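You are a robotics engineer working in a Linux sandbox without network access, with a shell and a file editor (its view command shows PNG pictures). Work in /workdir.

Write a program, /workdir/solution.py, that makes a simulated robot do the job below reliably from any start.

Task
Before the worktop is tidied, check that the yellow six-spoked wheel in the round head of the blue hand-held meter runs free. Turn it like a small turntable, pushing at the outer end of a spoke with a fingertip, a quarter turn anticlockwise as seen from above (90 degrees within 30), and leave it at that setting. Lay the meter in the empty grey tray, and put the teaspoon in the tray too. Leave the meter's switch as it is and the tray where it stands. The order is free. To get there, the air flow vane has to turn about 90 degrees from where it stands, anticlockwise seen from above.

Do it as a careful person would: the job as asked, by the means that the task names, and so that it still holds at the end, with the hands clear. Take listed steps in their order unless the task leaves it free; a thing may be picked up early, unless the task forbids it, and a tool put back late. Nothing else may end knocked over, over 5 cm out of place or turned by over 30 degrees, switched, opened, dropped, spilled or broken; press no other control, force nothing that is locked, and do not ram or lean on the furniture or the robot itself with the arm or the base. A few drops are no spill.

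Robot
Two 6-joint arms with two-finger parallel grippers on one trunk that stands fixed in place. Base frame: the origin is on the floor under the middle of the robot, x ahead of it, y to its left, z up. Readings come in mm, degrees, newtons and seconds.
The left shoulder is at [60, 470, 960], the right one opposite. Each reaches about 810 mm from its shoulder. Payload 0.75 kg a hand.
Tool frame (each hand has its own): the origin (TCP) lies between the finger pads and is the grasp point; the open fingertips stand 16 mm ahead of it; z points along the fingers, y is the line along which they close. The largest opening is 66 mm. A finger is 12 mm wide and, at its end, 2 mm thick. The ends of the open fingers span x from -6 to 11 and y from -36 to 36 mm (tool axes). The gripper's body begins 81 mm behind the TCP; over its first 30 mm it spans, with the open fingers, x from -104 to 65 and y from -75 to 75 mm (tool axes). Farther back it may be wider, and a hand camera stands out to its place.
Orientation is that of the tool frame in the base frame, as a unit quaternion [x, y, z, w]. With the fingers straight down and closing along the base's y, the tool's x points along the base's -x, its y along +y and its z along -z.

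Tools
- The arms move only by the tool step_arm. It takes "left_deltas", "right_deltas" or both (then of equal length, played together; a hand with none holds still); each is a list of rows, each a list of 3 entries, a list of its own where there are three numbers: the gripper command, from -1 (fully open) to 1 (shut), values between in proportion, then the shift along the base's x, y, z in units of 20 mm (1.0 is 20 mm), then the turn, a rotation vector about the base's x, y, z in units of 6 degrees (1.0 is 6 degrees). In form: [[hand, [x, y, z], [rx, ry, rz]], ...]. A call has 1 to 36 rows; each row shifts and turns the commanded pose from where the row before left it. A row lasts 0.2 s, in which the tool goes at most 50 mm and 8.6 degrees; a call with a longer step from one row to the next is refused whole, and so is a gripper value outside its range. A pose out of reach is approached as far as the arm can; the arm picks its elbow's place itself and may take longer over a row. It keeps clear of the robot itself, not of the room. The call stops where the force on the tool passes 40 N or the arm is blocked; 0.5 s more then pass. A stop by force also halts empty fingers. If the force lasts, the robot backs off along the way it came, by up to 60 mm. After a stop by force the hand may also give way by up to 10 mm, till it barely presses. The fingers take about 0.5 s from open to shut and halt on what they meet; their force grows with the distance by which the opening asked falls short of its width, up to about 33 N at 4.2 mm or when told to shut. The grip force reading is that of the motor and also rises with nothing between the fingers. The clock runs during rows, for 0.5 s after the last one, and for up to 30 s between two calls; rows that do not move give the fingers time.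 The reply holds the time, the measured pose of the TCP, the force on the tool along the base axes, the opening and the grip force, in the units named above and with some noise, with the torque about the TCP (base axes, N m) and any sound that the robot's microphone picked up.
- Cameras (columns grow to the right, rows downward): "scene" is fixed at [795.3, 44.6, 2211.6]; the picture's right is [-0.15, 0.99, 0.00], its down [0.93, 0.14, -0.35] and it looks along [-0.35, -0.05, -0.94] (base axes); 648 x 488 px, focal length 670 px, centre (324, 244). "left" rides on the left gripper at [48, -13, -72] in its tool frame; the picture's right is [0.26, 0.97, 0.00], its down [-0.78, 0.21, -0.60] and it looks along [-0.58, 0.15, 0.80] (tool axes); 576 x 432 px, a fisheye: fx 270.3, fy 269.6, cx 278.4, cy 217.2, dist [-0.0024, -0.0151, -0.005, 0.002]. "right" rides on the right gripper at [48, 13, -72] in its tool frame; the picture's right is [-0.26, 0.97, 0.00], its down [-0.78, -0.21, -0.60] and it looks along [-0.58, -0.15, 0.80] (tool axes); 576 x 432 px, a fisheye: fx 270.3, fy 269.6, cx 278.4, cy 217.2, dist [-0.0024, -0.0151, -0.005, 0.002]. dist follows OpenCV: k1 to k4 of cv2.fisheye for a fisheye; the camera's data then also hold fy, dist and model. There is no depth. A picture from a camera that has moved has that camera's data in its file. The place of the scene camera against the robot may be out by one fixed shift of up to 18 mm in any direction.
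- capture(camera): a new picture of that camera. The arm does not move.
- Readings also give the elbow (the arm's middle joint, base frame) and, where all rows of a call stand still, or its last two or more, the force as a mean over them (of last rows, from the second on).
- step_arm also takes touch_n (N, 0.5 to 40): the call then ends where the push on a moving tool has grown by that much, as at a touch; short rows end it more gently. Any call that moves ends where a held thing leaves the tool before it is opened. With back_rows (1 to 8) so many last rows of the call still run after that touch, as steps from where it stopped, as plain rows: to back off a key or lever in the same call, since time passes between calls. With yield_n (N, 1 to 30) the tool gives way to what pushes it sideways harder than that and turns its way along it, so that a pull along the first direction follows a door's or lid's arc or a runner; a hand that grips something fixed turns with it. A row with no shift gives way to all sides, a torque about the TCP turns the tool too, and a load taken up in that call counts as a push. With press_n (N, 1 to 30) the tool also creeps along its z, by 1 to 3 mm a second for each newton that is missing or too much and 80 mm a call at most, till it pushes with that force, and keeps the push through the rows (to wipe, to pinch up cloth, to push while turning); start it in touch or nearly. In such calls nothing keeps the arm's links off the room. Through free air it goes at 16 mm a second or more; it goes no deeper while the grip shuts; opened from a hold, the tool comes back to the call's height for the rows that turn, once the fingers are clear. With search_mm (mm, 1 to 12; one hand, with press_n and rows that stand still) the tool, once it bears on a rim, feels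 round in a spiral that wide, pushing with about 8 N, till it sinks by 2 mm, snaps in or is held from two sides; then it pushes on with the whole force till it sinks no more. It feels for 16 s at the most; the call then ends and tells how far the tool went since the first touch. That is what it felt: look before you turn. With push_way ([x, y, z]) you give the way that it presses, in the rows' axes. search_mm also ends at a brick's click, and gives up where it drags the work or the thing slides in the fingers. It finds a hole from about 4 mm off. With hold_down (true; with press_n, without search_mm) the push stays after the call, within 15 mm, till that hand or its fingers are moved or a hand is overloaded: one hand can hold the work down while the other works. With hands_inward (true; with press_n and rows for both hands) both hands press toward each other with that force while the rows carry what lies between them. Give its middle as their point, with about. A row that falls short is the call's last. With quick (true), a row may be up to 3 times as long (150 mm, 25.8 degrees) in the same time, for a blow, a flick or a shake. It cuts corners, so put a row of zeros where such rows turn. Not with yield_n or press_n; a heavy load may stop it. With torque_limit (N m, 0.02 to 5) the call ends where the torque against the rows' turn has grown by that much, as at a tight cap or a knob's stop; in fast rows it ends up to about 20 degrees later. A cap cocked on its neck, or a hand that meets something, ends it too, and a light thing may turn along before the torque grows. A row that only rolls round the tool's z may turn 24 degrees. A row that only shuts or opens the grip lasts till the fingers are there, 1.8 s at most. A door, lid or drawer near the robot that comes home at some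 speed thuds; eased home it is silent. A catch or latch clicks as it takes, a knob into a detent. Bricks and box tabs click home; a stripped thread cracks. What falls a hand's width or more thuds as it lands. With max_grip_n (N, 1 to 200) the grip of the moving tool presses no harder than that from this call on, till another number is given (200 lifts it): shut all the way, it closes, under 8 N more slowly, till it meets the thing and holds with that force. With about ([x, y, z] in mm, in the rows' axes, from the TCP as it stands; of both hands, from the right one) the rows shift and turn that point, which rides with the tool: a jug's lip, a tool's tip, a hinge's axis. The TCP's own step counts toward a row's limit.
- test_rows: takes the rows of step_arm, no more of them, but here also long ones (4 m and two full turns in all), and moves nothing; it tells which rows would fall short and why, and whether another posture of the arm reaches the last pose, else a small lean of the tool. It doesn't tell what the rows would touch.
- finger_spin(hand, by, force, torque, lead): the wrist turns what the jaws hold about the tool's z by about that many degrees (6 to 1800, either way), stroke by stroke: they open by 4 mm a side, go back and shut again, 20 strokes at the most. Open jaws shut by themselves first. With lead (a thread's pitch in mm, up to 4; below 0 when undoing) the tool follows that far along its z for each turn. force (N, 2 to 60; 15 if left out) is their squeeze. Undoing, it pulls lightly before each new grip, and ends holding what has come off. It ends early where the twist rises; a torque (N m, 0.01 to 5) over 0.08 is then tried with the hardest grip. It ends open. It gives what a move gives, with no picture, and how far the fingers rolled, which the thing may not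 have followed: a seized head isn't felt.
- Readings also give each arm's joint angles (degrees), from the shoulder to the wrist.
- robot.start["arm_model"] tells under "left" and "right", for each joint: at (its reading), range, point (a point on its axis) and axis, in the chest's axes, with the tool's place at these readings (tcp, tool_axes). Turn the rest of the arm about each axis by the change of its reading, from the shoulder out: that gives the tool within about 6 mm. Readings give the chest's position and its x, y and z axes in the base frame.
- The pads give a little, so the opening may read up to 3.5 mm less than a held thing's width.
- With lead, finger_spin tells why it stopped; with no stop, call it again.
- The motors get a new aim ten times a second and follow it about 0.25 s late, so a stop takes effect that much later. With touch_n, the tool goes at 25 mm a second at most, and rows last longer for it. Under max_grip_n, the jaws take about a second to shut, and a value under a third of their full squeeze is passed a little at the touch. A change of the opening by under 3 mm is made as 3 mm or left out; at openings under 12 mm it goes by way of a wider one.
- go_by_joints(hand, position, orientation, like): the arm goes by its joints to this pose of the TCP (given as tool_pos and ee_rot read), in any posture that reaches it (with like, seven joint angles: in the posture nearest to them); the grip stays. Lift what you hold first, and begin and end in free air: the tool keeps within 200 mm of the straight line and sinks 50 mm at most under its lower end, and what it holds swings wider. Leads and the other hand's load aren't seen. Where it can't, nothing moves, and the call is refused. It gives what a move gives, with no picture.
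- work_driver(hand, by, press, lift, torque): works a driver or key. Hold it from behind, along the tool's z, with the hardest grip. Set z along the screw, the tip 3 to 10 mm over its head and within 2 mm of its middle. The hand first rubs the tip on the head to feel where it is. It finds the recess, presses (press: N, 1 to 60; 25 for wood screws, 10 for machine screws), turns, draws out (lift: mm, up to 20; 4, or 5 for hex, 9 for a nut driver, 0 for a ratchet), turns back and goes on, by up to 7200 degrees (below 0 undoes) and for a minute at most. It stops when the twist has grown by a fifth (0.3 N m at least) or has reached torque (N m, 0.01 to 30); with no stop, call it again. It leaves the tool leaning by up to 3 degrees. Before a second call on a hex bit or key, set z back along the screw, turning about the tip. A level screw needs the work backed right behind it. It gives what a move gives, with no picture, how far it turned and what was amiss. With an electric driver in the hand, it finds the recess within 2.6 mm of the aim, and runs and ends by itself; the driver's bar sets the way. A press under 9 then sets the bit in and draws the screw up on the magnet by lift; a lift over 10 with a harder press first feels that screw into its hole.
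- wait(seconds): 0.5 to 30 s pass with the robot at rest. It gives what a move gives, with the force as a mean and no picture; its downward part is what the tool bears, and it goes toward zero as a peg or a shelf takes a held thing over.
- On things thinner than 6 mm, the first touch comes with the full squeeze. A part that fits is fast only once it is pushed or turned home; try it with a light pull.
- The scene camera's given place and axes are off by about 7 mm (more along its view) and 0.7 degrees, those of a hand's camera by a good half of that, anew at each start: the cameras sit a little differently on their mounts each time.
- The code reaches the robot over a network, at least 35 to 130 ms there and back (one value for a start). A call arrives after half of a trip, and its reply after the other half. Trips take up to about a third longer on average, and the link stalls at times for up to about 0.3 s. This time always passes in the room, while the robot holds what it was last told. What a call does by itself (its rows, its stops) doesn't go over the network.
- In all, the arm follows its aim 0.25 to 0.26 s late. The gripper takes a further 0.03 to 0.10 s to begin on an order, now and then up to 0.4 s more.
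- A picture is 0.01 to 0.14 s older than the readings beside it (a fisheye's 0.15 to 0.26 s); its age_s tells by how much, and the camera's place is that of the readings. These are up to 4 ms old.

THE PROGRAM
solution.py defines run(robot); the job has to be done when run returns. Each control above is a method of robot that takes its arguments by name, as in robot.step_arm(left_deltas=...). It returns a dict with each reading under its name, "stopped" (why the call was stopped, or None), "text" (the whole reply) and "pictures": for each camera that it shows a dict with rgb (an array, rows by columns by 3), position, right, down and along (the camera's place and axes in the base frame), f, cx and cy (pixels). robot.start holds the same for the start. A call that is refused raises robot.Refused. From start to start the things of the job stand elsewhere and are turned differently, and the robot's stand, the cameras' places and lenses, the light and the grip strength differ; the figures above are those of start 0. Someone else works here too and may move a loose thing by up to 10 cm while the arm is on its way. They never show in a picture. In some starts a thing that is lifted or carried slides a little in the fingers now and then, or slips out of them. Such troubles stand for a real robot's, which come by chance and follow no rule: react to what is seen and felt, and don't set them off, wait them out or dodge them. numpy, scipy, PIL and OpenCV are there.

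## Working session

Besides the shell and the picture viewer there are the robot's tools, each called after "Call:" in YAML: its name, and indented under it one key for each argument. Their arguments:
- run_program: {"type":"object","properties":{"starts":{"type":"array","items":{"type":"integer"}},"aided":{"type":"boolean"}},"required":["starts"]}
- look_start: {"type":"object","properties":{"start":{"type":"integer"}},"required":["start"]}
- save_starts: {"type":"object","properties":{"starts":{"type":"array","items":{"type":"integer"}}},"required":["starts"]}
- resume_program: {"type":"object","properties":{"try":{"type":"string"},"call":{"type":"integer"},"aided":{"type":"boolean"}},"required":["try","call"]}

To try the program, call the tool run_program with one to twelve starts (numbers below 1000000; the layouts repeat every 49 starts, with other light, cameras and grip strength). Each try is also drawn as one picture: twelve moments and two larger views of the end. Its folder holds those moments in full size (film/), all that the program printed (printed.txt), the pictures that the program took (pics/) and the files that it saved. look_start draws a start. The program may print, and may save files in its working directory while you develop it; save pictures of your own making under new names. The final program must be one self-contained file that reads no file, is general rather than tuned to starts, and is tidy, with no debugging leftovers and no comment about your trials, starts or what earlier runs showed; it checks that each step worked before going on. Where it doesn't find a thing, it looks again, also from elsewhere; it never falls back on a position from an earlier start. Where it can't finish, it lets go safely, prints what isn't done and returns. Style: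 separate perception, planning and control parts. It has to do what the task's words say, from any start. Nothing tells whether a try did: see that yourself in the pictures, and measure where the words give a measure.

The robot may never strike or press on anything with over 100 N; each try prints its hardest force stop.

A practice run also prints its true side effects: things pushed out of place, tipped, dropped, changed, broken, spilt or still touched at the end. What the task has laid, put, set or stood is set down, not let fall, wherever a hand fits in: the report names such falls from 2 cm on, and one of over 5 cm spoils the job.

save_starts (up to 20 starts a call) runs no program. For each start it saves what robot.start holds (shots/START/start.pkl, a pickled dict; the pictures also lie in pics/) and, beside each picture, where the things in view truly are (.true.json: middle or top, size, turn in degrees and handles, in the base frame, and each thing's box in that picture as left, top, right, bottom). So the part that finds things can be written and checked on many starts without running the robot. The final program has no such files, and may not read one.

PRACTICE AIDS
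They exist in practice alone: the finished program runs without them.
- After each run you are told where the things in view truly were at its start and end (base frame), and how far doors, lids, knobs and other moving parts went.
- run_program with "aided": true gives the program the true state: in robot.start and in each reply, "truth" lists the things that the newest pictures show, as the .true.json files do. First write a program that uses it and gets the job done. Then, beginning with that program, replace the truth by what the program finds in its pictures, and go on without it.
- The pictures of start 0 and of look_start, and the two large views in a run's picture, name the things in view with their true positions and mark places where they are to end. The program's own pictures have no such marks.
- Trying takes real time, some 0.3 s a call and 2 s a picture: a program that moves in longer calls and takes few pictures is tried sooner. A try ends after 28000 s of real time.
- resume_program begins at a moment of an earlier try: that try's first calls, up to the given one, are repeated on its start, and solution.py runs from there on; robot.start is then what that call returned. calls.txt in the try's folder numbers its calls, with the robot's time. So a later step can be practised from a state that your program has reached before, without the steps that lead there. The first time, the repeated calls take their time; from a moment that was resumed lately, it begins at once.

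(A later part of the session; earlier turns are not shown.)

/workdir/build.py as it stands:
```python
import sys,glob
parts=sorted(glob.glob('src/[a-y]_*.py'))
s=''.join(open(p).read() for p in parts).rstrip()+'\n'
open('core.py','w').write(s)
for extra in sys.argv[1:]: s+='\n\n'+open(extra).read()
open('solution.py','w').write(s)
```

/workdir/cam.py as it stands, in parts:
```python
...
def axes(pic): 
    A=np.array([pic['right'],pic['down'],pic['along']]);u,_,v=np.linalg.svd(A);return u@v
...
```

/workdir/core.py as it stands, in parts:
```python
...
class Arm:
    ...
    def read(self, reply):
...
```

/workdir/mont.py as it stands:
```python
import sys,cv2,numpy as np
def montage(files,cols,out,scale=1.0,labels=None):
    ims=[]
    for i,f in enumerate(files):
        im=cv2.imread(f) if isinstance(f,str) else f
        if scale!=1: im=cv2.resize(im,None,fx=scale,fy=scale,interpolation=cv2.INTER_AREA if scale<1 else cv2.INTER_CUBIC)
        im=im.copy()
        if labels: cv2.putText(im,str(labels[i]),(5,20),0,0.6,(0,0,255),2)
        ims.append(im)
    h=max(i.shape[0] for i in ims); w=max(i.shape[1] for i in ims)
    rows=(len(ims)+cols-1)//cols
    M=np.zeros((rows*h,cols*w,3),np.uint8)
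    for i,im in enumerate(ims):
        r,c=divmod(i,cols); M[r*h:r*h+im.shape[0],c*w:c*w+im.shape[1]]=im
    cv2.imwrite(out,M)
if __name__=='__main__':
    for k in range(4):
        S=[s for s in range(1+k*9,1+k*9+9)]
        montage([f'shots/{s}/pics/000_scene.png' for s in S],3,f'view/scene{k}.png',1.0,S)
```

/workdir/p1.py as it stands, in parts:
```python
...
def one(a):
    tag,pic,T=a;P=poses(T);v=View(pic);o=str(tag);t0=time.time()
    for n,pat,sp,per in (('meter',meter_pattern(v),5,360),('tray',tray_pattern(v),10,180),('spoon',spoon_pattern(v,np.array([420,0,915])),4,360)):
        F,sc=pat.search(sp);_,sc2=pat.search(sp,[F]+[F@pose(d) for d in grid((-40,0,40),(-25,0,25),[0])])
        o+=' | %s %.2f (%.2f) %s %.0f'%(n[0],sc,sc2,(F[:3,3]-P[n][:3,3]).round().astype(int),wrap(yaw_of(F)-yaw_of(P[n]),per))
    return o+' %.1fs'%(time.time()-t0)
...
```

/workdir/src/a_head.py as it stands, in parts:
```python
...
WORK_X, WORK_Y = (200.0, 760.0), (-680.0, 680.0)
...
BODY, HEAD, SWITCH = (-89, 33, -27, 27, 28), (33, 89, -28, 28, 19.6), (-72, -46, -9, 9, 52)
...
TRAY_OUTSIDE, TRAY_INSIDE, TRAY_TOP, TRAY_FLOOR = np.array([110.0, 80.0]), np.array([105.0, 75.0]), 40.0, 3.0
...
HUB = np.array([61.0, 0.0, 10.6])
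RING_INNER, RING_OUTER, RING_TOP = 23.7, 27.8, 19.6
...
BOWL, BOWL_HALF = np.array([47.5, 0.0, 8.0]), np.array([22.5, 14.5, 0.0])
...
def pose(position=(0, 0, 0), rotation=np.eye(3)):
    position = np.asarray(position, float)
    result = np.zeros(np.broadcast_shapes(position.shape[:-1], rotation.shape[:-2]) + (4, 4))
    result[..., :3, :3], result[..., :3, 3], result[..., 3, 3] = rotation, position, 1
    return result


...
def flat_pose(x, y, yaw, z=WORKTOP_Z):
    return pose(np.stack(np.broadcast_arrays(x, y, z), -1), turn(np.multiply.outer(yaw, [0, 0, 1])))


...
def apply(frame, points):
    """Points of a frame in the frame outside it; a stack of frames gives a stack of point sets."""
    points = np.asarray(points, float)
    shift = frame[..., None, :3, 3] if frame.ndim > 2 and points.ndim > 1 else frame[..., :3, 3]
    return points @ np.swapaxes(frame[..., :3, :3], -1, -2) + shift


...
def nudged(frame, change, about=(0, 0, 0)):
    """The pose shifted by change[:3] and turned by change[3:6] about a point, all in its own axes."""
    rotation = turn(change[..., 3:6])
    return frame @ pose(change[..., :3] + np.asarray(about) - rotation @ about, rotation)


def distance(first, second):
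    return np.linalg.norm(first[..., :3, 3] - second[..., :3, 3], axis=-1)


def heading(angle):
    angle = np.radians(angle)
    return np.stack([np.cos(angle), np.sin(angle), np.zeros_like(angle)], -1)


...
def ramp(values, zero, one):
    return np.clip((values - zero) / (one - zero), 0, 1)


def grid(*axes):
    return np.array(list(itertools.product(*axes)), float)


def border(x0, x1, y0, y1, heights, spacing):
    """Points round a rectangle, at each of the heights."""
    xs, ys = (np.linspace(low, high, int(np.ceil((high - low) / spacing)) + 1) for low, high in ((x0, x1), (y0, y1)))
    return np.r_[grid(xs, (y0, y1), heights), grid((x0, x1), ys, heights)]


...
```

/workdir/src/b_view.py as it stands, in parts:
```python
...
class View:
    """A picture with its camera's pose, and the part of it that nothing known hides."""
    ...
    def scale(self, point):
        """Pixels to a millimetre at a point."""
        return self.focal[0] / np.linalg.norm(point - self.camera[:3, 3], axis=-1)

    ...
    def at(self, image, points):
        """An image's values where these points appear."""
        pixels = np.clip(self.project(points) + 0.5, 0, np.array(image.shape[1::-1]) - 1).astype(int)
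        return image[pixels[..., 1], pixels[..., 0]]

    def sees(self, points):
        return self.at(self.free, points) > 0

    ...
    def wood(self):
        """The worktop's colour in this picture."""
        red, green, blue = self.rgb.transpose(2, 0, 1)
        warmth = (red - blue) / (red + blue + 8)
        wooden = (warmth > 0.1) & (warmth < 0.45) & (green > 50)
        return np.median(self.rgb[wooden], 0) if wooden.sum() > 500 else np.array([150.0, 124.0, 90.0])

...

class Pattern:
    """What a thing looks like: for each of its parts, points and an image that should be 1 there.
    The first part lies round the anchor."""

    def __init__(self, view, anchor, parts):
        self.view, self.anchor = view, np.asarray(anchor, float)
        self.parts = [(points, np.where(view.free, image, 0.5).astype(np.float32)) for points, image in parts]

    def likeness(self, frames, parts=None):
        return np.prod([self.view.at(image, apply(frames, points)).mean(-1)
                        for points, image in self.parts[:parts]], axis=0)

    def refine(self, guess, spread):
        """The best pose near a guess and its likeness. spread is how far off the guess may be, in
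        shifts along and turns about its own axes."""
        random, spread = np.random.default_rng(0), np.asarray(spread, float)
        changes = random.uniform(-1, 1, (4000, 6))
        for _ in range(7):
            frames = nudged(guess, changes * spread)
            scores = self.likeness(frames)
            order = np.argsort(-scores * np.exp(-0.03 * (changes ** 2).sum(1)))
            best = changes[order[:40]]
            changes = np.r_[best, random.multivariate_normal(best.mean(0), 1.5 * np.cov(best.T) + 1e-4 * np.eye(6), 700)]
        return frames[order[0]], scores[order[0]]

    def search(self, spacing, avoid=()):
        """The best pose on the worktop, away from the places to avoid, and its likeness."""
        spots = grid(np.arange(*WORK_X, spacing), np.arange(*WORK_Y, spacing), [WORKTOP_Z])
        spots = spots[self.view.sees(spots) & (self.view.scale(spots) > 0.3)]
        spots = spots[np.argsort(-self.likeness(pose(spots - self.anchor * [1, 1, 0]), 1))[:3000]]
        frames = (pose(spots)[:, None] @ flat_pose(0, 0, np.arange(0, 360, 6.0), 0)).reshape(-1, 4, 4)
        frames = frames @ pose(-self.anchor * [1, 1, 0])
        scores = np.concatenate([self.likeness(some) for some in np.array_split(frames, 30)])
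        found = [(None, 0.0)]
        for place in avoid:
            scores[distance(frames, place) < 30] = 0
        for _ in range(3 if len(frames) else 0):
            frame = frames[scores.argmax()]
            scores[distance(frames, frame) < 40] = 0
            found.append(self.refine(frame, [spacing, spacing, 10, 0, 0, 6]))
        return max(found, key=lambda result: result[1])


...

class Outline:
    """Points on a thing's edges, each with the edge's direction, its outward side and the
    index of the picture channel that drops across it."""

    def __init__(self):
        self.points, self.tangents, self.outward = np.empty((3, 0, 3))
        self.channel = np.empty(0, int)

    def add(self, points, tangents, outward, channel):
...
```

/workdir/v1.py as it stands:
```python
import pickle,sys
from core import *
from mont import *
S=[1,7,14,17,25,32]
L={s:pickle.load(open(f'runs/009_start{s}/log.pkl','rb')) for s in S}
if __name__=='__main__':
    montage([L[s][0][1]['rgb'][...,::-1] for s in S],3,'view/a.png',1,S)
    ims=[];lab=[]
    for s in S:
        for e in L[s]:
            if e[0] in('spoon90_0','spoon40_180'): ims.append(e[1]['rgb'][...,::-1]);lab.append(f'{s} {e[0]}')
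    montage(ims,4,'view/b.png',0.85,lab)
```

View /workdir/view/a.png

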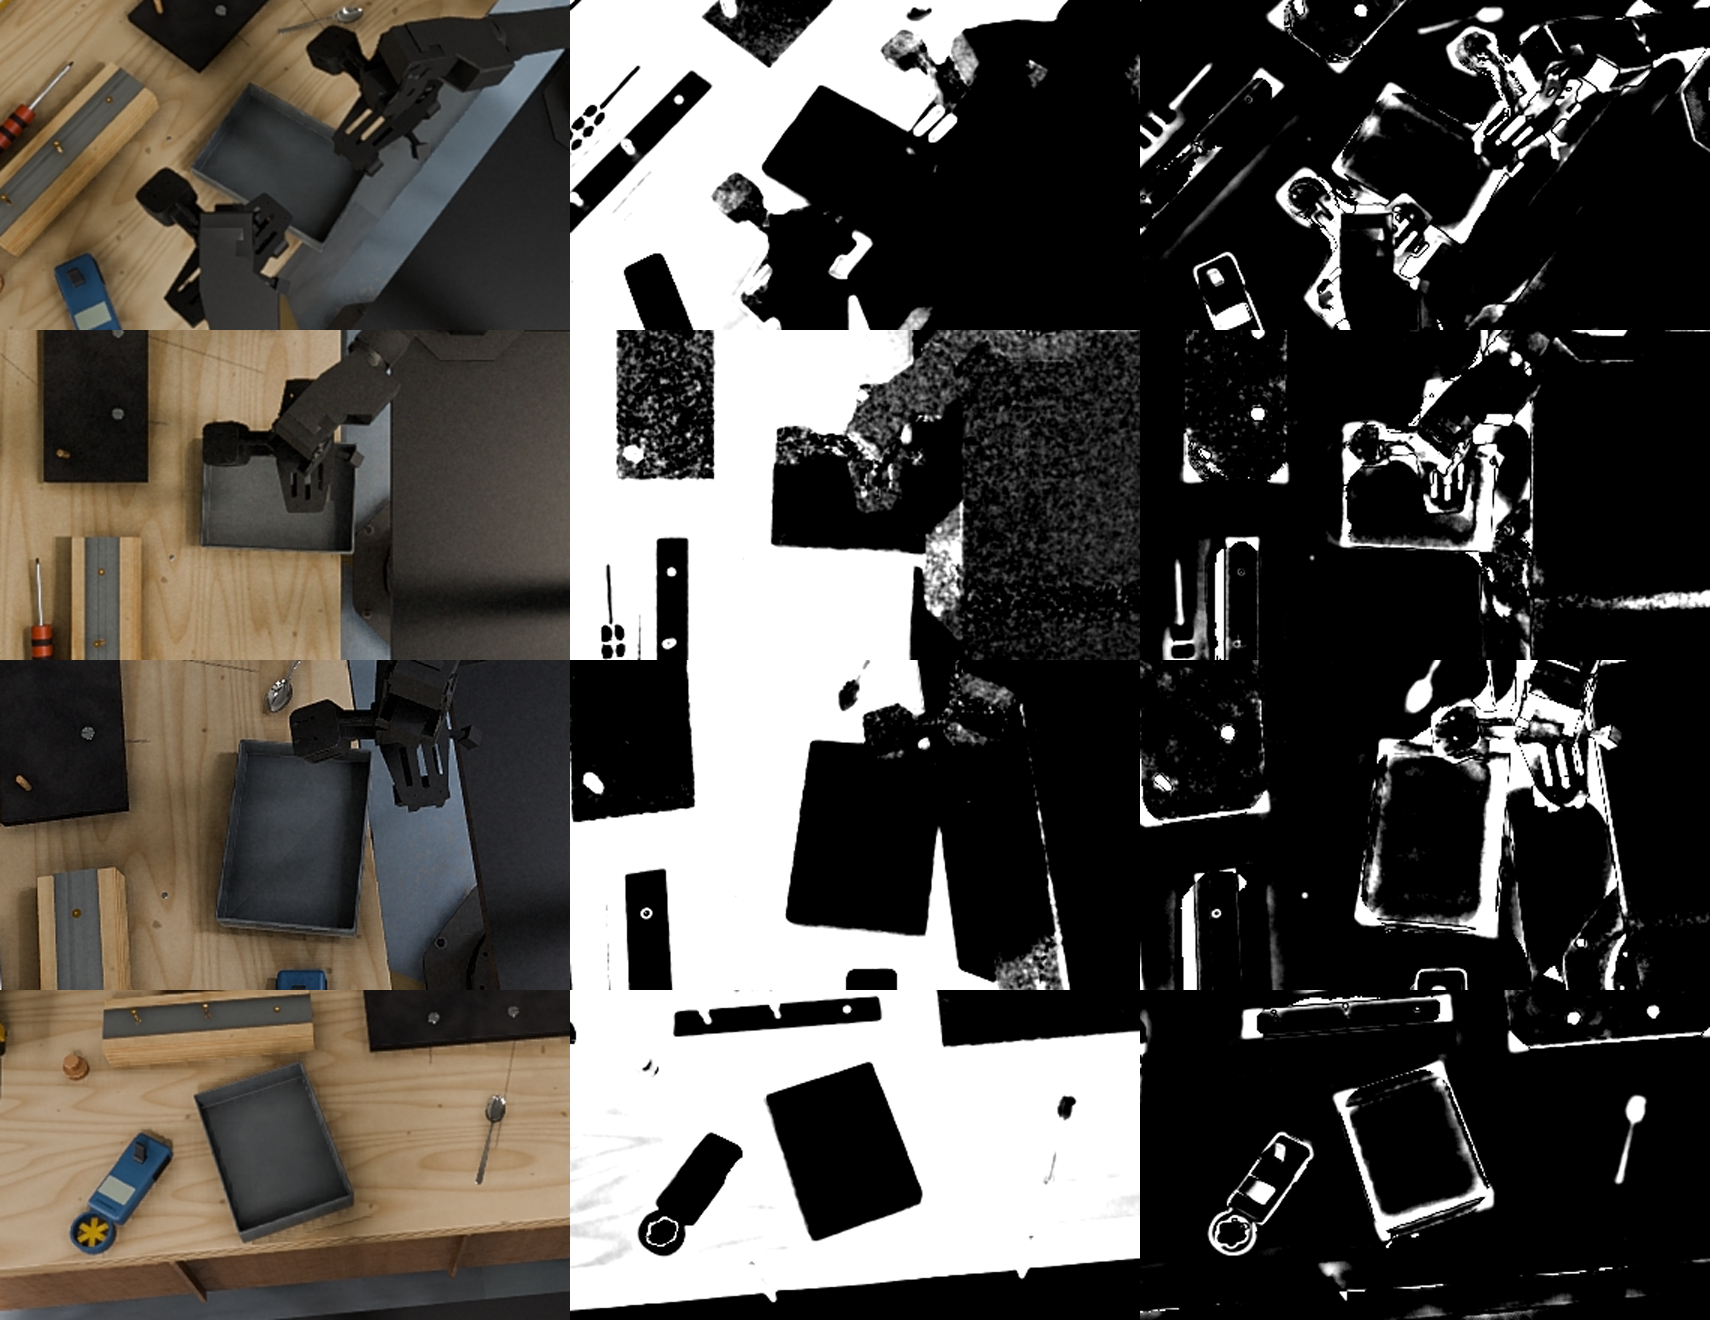

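```bash
cd /workdir && python - <<'E'
s=open('src/b_view.py').read()
a=s.index('class Pattern:'); b=s.index('class Outline:')
s=s[:a]+'''class Pattern:
    """What a thing looks like. Each part is (points, an image that should be 1 where they appear,
    weight); the first part lies round the anchor."""

    def __init__(self, view, anchor, parts):
        self.view, self.anchor = view, np.asarray(anchor, float) * [1, 1, 0]
        self.parts = [(points, np.where(view.free, image, 0.5), weight) for points, image, weight in parts]

    def likeness(self, frames, parts=None):
        return np.prod([self.view.at(image, apply(frames, points)).mean(-1) ** weight
                        for points, image, weight in self.parts[:parts]], axis=0)

    def refine(self, guess, spread):
        """The best pose near a guess, and its likeness. spread is how far off the guess may be, in
        shifts along and turns about its own axes."""
        random, spread = np.random.default_rng(0), np.asarray(spread, float)
        changes = random.uniform(-1, 1, (3000, 6))
        for _ in range(7):
            frames = nudged(guess, changes * spread)
            scores = self.likeness(frames)
            order = np.argsort(-scores * np.exp(-0.03 * (changes ** 2).sum(1)))
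            best = changes[order[:30]]
            scatter = 1.5 * np.cov(best.T) + 1e-4 * np.eye(6)
            changes = np.r_[best, random.multivariate_normal(best.mean(0), scatter, 500)]
        return frames[order[0]], scores[order[0]]

    def search(self, spots, avoid=()):
        """The best pose with the anchor near one of the spots and away from the poses to avoid,
        and its likeness."""
        spots = spots[self.view.sees(spots) & (self.view.scale(spots) > 0.3)]
        if not len(spots):
            return None, 0.0
        scores = self.likeness(pose(spots - self.anchor), 1)
        spots = spots[np.argsort(-scores)[:min((scores >= 0.7 * scores.max()).sum() + 100, 2500)]]
        frames = (pose(spots)[:, None] @ flat_pose(0, 0, np.arange(0, 360, 6.0), 0)).reshape(-1, 4, 4)
        frames = frames @ pose(-self.anchor)
        scores = np.concatenate([self.likeness(some) for some in np.array_split(frames, 30)])
        for place in avoid:
            scores[distance(frames, place) < 35] = 0
        found = []
        for _ in range(3):
            frame = frames[scores.argmax()]
            scores[distance(frames, frame) < 35] = 0
            found.append(self.refine(frame, [8, 8, 10, 0, 0, 6]))
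        return max(found, key=lambda result: result[1])


def meter_pattern(view):
    blue, yellow = ramp(view.tint, 0.75, 1.05), ramp(view.tint, -0.4, -0.8)
    angles = np.arange(0, 360, 20.0)
    wheel = HUB + np.concatenate([radius * heading(angles + radius) for radius in (4, 9, 13)])
    body = np.r_[grid((-82, -70, -58, -46, -34, -18, 17, 28), (-21, -15, 15, 21), [BODY[4]]),
                 HUB * [1, 1, 0] + [0, 0, RING_TOP] + 25.7 * heading(angles)]
    around = np.r_[border(-95, 95, -33, 33, (0, 24), 24), grid((-9, 0, 8), (-17, -6, 6, 17), [BODY[4]])]
    return Pattern(view, HUB, [(wheel, yellow, 1), (body, blue, 1), (around, 1 - blue, 1)])


def tray_pattern(view):
    (x, y), heights = TRAY_OUTSIDE, (0, TRAY_TOP)
    grey = ramp(view.shade, 0.27, 0.42) * ramp(view.shade, 1.25, 1.0) * (1 - view.woodiness)
    floor = np.concatenate([radius * heading(np.arange(0, 360, 30.0)) for radius in (25, 60)])
    return Pattern(view, (0, 0, 0), [(floor, 0.4 + 0.6 * grey, 1),
                                     (border(5 - x, x - 5, 5 - y, y - 5, heights, 30), 1 - view.woodiness, 3),
                                     (border(-x - 5, x + 5, -y - 5, y + 5, heights, 30), view.woodiness, 1)])


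def spoon_pattern(view, near, on_wood):
    """On the worktop, polished steel lacks the wood's colour; in the tray, it is lighter or darker
    than the ground round it."""
    window = 2 * int(np.clip(30 * view.scale(near), 8, 60)) + 1
    ground = cv2.medianBlur(view.rgb.astype(np.uint8), window).astype(np.float32)
    if on_wood:
        colour = np.maximum(ground[..., 0] - ground[..., 2], 0.15 * (view.wood[0] - view.wood[2]))
        steel = ramp((view.rgb[..., 0] - view.rgb[..., 2]) / colour, 0.88, 0.5)
    else:
        steel = ramp(np.abs(np.log((view.rgb[..., 1] + 15) / (ground[..., 1] + 15))), 0.1, 0.3)
    steel *= ramp(np.abs(view.tint), 1.1, 0.8)
    if on_wood:
        steel *= ground[..., 0] - ground[..., 2] > 0.1 * (ground[..., 0] + ground[..., 2])
    angles, xs = np.arange(0, 360, 20.0), np.linspace(-67, 20, 16)
    bowl = BOWL + np.concatenate([share * BOWL_HALF * heading(angles) for share in (0.4, 0.85)])
    middle = np.c_[xs, 0 * xs, np.interp(xs, (-70, 0, 25), (2, 11, 10))]
    width = np.outer(np.interp(xs, (-40, 10), (4.2, 2.1)), (0, 1, 0))
    handle = np.r_[middle - 0.5 * width, middle + 0.5 * width]
    around = np.r_[middle + width + (0, 4, 0), middle - width - (0, 4, 0), grid((-75, -80), (-2, 2), [2]),
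                   BOWL + (BOWL_HALF + (4, 4, 0)) * heading(np.arange(-150, 151, 20.0))]
    plain = (1 - steel) * (view.woodiness if on_wood else 1)
    return Pattern(view, BOWL, [(bowl, steel, 1), (handle, steel, 1), (around, plain, 2)])


'''+s[b:]
open('src/b_view.py','w').write(s)
s=open('p1.py').read()
s=s.replace("np.array([420,0,915])),4","np.array([420,0,915]),True),5").replace("F,sc=pat.search(sp);","sp=grid(np.arange(*WORK_X,sp),np.arange(*WORK_Y,sp),[915]);F,sc=pat.search(sp);").replace("(-40,0,40),(-25,0,25)","(-80,-40,0,40,80),(-50,-25,0,25,50)")
open('p1.py','w').write(s)
E
python build.py; OMP_NUM_THREADS=1 OPENBLAS_NUM_THREADS=1 python p1.py | sed 's/| m [^|]*//'
```

```text
p1 | t 0.72 (0.26) [  1 -16  -6] -1 | s 0.78 (0.27) [  3 -18  -3] 0 3.1s
p7 | t 0.63 (0.23) [-25  -8 -15] 2 | s 0.75 (0.21) [-16  -5   2] 1 2.2s
p14 | t 0.37 (0.33) [-171  305    1] 83 | s 0.50 (0.22) [-3  9 -5] 2 2.9s
p17 | t 0.65 (0.14) [-25  14  -7] -1 | s 0.88 (0.11) [-25  14  -5] 1 1.6s
p25 | t 0.89 (0.26) [ 5 -3  0] 0 | s 0.81 (0.18) [ 3 -9 -1] 2 3.2s
p32 | t 0.81 (0.24) [ 7 17 -7] 1 | s 0.80 (0.21) [ 6 19  1] -0 1.9s
0 | t 0.69 (0.21) [ 11   8 -13] 0 | s 0.79 (0.15) [18 10 -4] 1 2.8s
1 | t 0.70 (0.19) [  1 -15  -3] 0 | s 0.78 (0.24) [  3 -17  -1] -0 3.4s
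2 | t 0.80 (0.18) [-11 -11 -11] -1 | s 0.93 (0.16) [-9 -7 -2] -1 1.6s
3 | t 0.50 (0.15) [ -5   3 -16] 0 | s 0.85 (0.32) [-6  0 -4] 1 2.4s
4 | t 0.69 (0.39) [ 7  1 -4] 2 | s 0.96 (0.11) [7 5 1] -0 2.0s
5 | t 0.42 (0.63) [-159 -298    3] -4 | s 0.90 (0.24) [-4 -1 -2] -0 2.8s
6 | t 0.65 (0.34) [ 1 -3 -5] 0 | s 0.86 (0.22) [0 1 1] -0 2.7s
7 | t 0.71 (0.19) [-23  -9 -14] 0 | s 0.74 (0.23) [-16  -6  -1] 1 2.0s
8 | t 0.79 (0.22) [  3 -10  -8] -0 | s 0.82 (0.17) [ 8 -3 -1] 1 1.8s
9 | t 0.68 (0.20) [26  2 -5] 0 | s 0.97 (0.13) [28  5 -3] 1 1.8s
10 | t 0.55 (0.24) [ 6 -3 -2] 1 | s 0.88 (0.15) [ 7 -3 -2] -1 2.0s
11 | t 0.87 (0.20) [-2  8 -3] 0 | s 0.89 (0.25) [ 5 15 -2] 1 2.1s
12 | t 0.45 (0.21) [  7 -21  -8] -0 | s 0.75 (0.18) [10 -9 -2] -0 2.3s
13 | t 0.64 (0.28) [-10  21   1] 1 | s 0.98 (0.16) [-11  22   2] -1 2.1s
14 | t 0.32 (0.29) [24 37 -9] -90 | s 0.54 (0.21) [-5  8 -3] 2 2.9s
15 | t 0.58 (0.25) [-1 11 -7] 1 | s 0.88 (0.19) [-1 10 -3] 0 1.9s
16 | t 0.73 (0.17) [-18  20  -4] 0 | s 0.97 (0.15) [-15  21   1] 0 1.6s
17 | t 0.79 (0.14) [-22  17   7] -1 | s 0.74 (0.21) [-24  15   0] -0 1.4s
18 | t 0.56 (0.07) [-4  0 -6] 1 | s 0.95 (0.29) [-1  1  0] -0 1.6s
19 | t 0.83 (0.24) [ 7  0 -3] -1 | s 0.95 (0.13) [10  2  0] -1 1.5s
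20 | t 0.67 (0.26) [ 10 -10  -9] 2 | s 0.85 (0.24) [ 19 -10  -2] 1 1.8s
21 | t 0.75 (0.16) [  0 -17   2] -0 | s 0.90 (0.23) [  1 -17  -1] 1 3.0s
22 | t 0.68 (0.35) [-12  23  -6] 0 | s 0.95 (0.24) [-14  26  -3] -1 2.2s
23 | t 0.56 (0.28) [  0 -18  -2] -0 | s 0.89 (0.16) [ -3 -23   0] 0 2.2s
24 | t 0.75 (0.17) [-10   7   7] -1 | s 0.91 (0.21) [-11   4  -1] -1 1.8s
25 | t 0.89 (0.23) [ 4 -3 -1] 1 | s 0.87 (0.19) [ 3 -9 -1] 2 2.8s
26 | t 0.85 (0.13) [-2 -9 -1] 0 | s 0.97 (0.19) [ -3 -10   0] 1 1.6s
27 | t 0.84 (0.41) [-11  12  -5] -0 | s 0.87 (0.23) [-13  14  -1] -1 2.4s
28 | t 0.56 (0.15) [  0  15 -14] 0 | s 0.79 (0.18) [ 1 15 -7] 1 2.3s
29 | t 0.82 (0.44) [ -6 -13   1] -0 | s 0.98 (0.12) [ -9 -13   0] -0 2.4s
30 | t 0.88 (0.15) [-3 -4 -4] -1 | s 0.71 (0.16) [-6 -8  0] -1 1.6s
31 | t 0.69 (0.41) [  7 -10  -5] 0 | s 0.50 (0.21) [  8 -13  -2] -1 2.4s
32 | t 0.80 (0.24) [ 7 17 -8] 1 | s 0.81 (0.24) [10 17 -6] -0 2.1s
33 | t 0.84 (0.21) [ 4 14  0] -1 | s 0.83 (0.15) [ 1 10 -2] 1 1.8s
34 | t 0.38 (0.28) [ 2 -4  3] -1 | s 0.85 (0.22) [ 9 -1 -5] -0 2.3s
35 | t 0.83 (0.18) [11  9 -1] -1 | s 0.66 (0.15) [16  2 -4] -2 1.6s
36 | t 0.62 (0.24) [ 11 -11   0] 1 | s 0.97 (0.27) [ 11 -11   1] 1 2.4s
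37 | t 0.51 (0.19) [  2  -5 -10] 0 | s 0.88 (0.25) [ 4 -6 -3] 0 1.8s
```

```bash
cd /workdir && cat > v3.py <<'E'
from v1 import *
out=[]
for s,i in ((14,-2),(25,-2),(7,-2),(17,-4),(32,-5),(1,-2)):
    e=L[s][i];v=View(e[1]);out.append((255*(e[1]['rgb'][...,::-1]/255.)**.7).astype(np.uint8))
    out.append(cv2.cvtColor((255*ramp(v.tint,-.15,.65)).astype(np.uint8),8))
montage(out,4,'view/a.png',.85)
E
python v3.py
```

```text
(no output)
```

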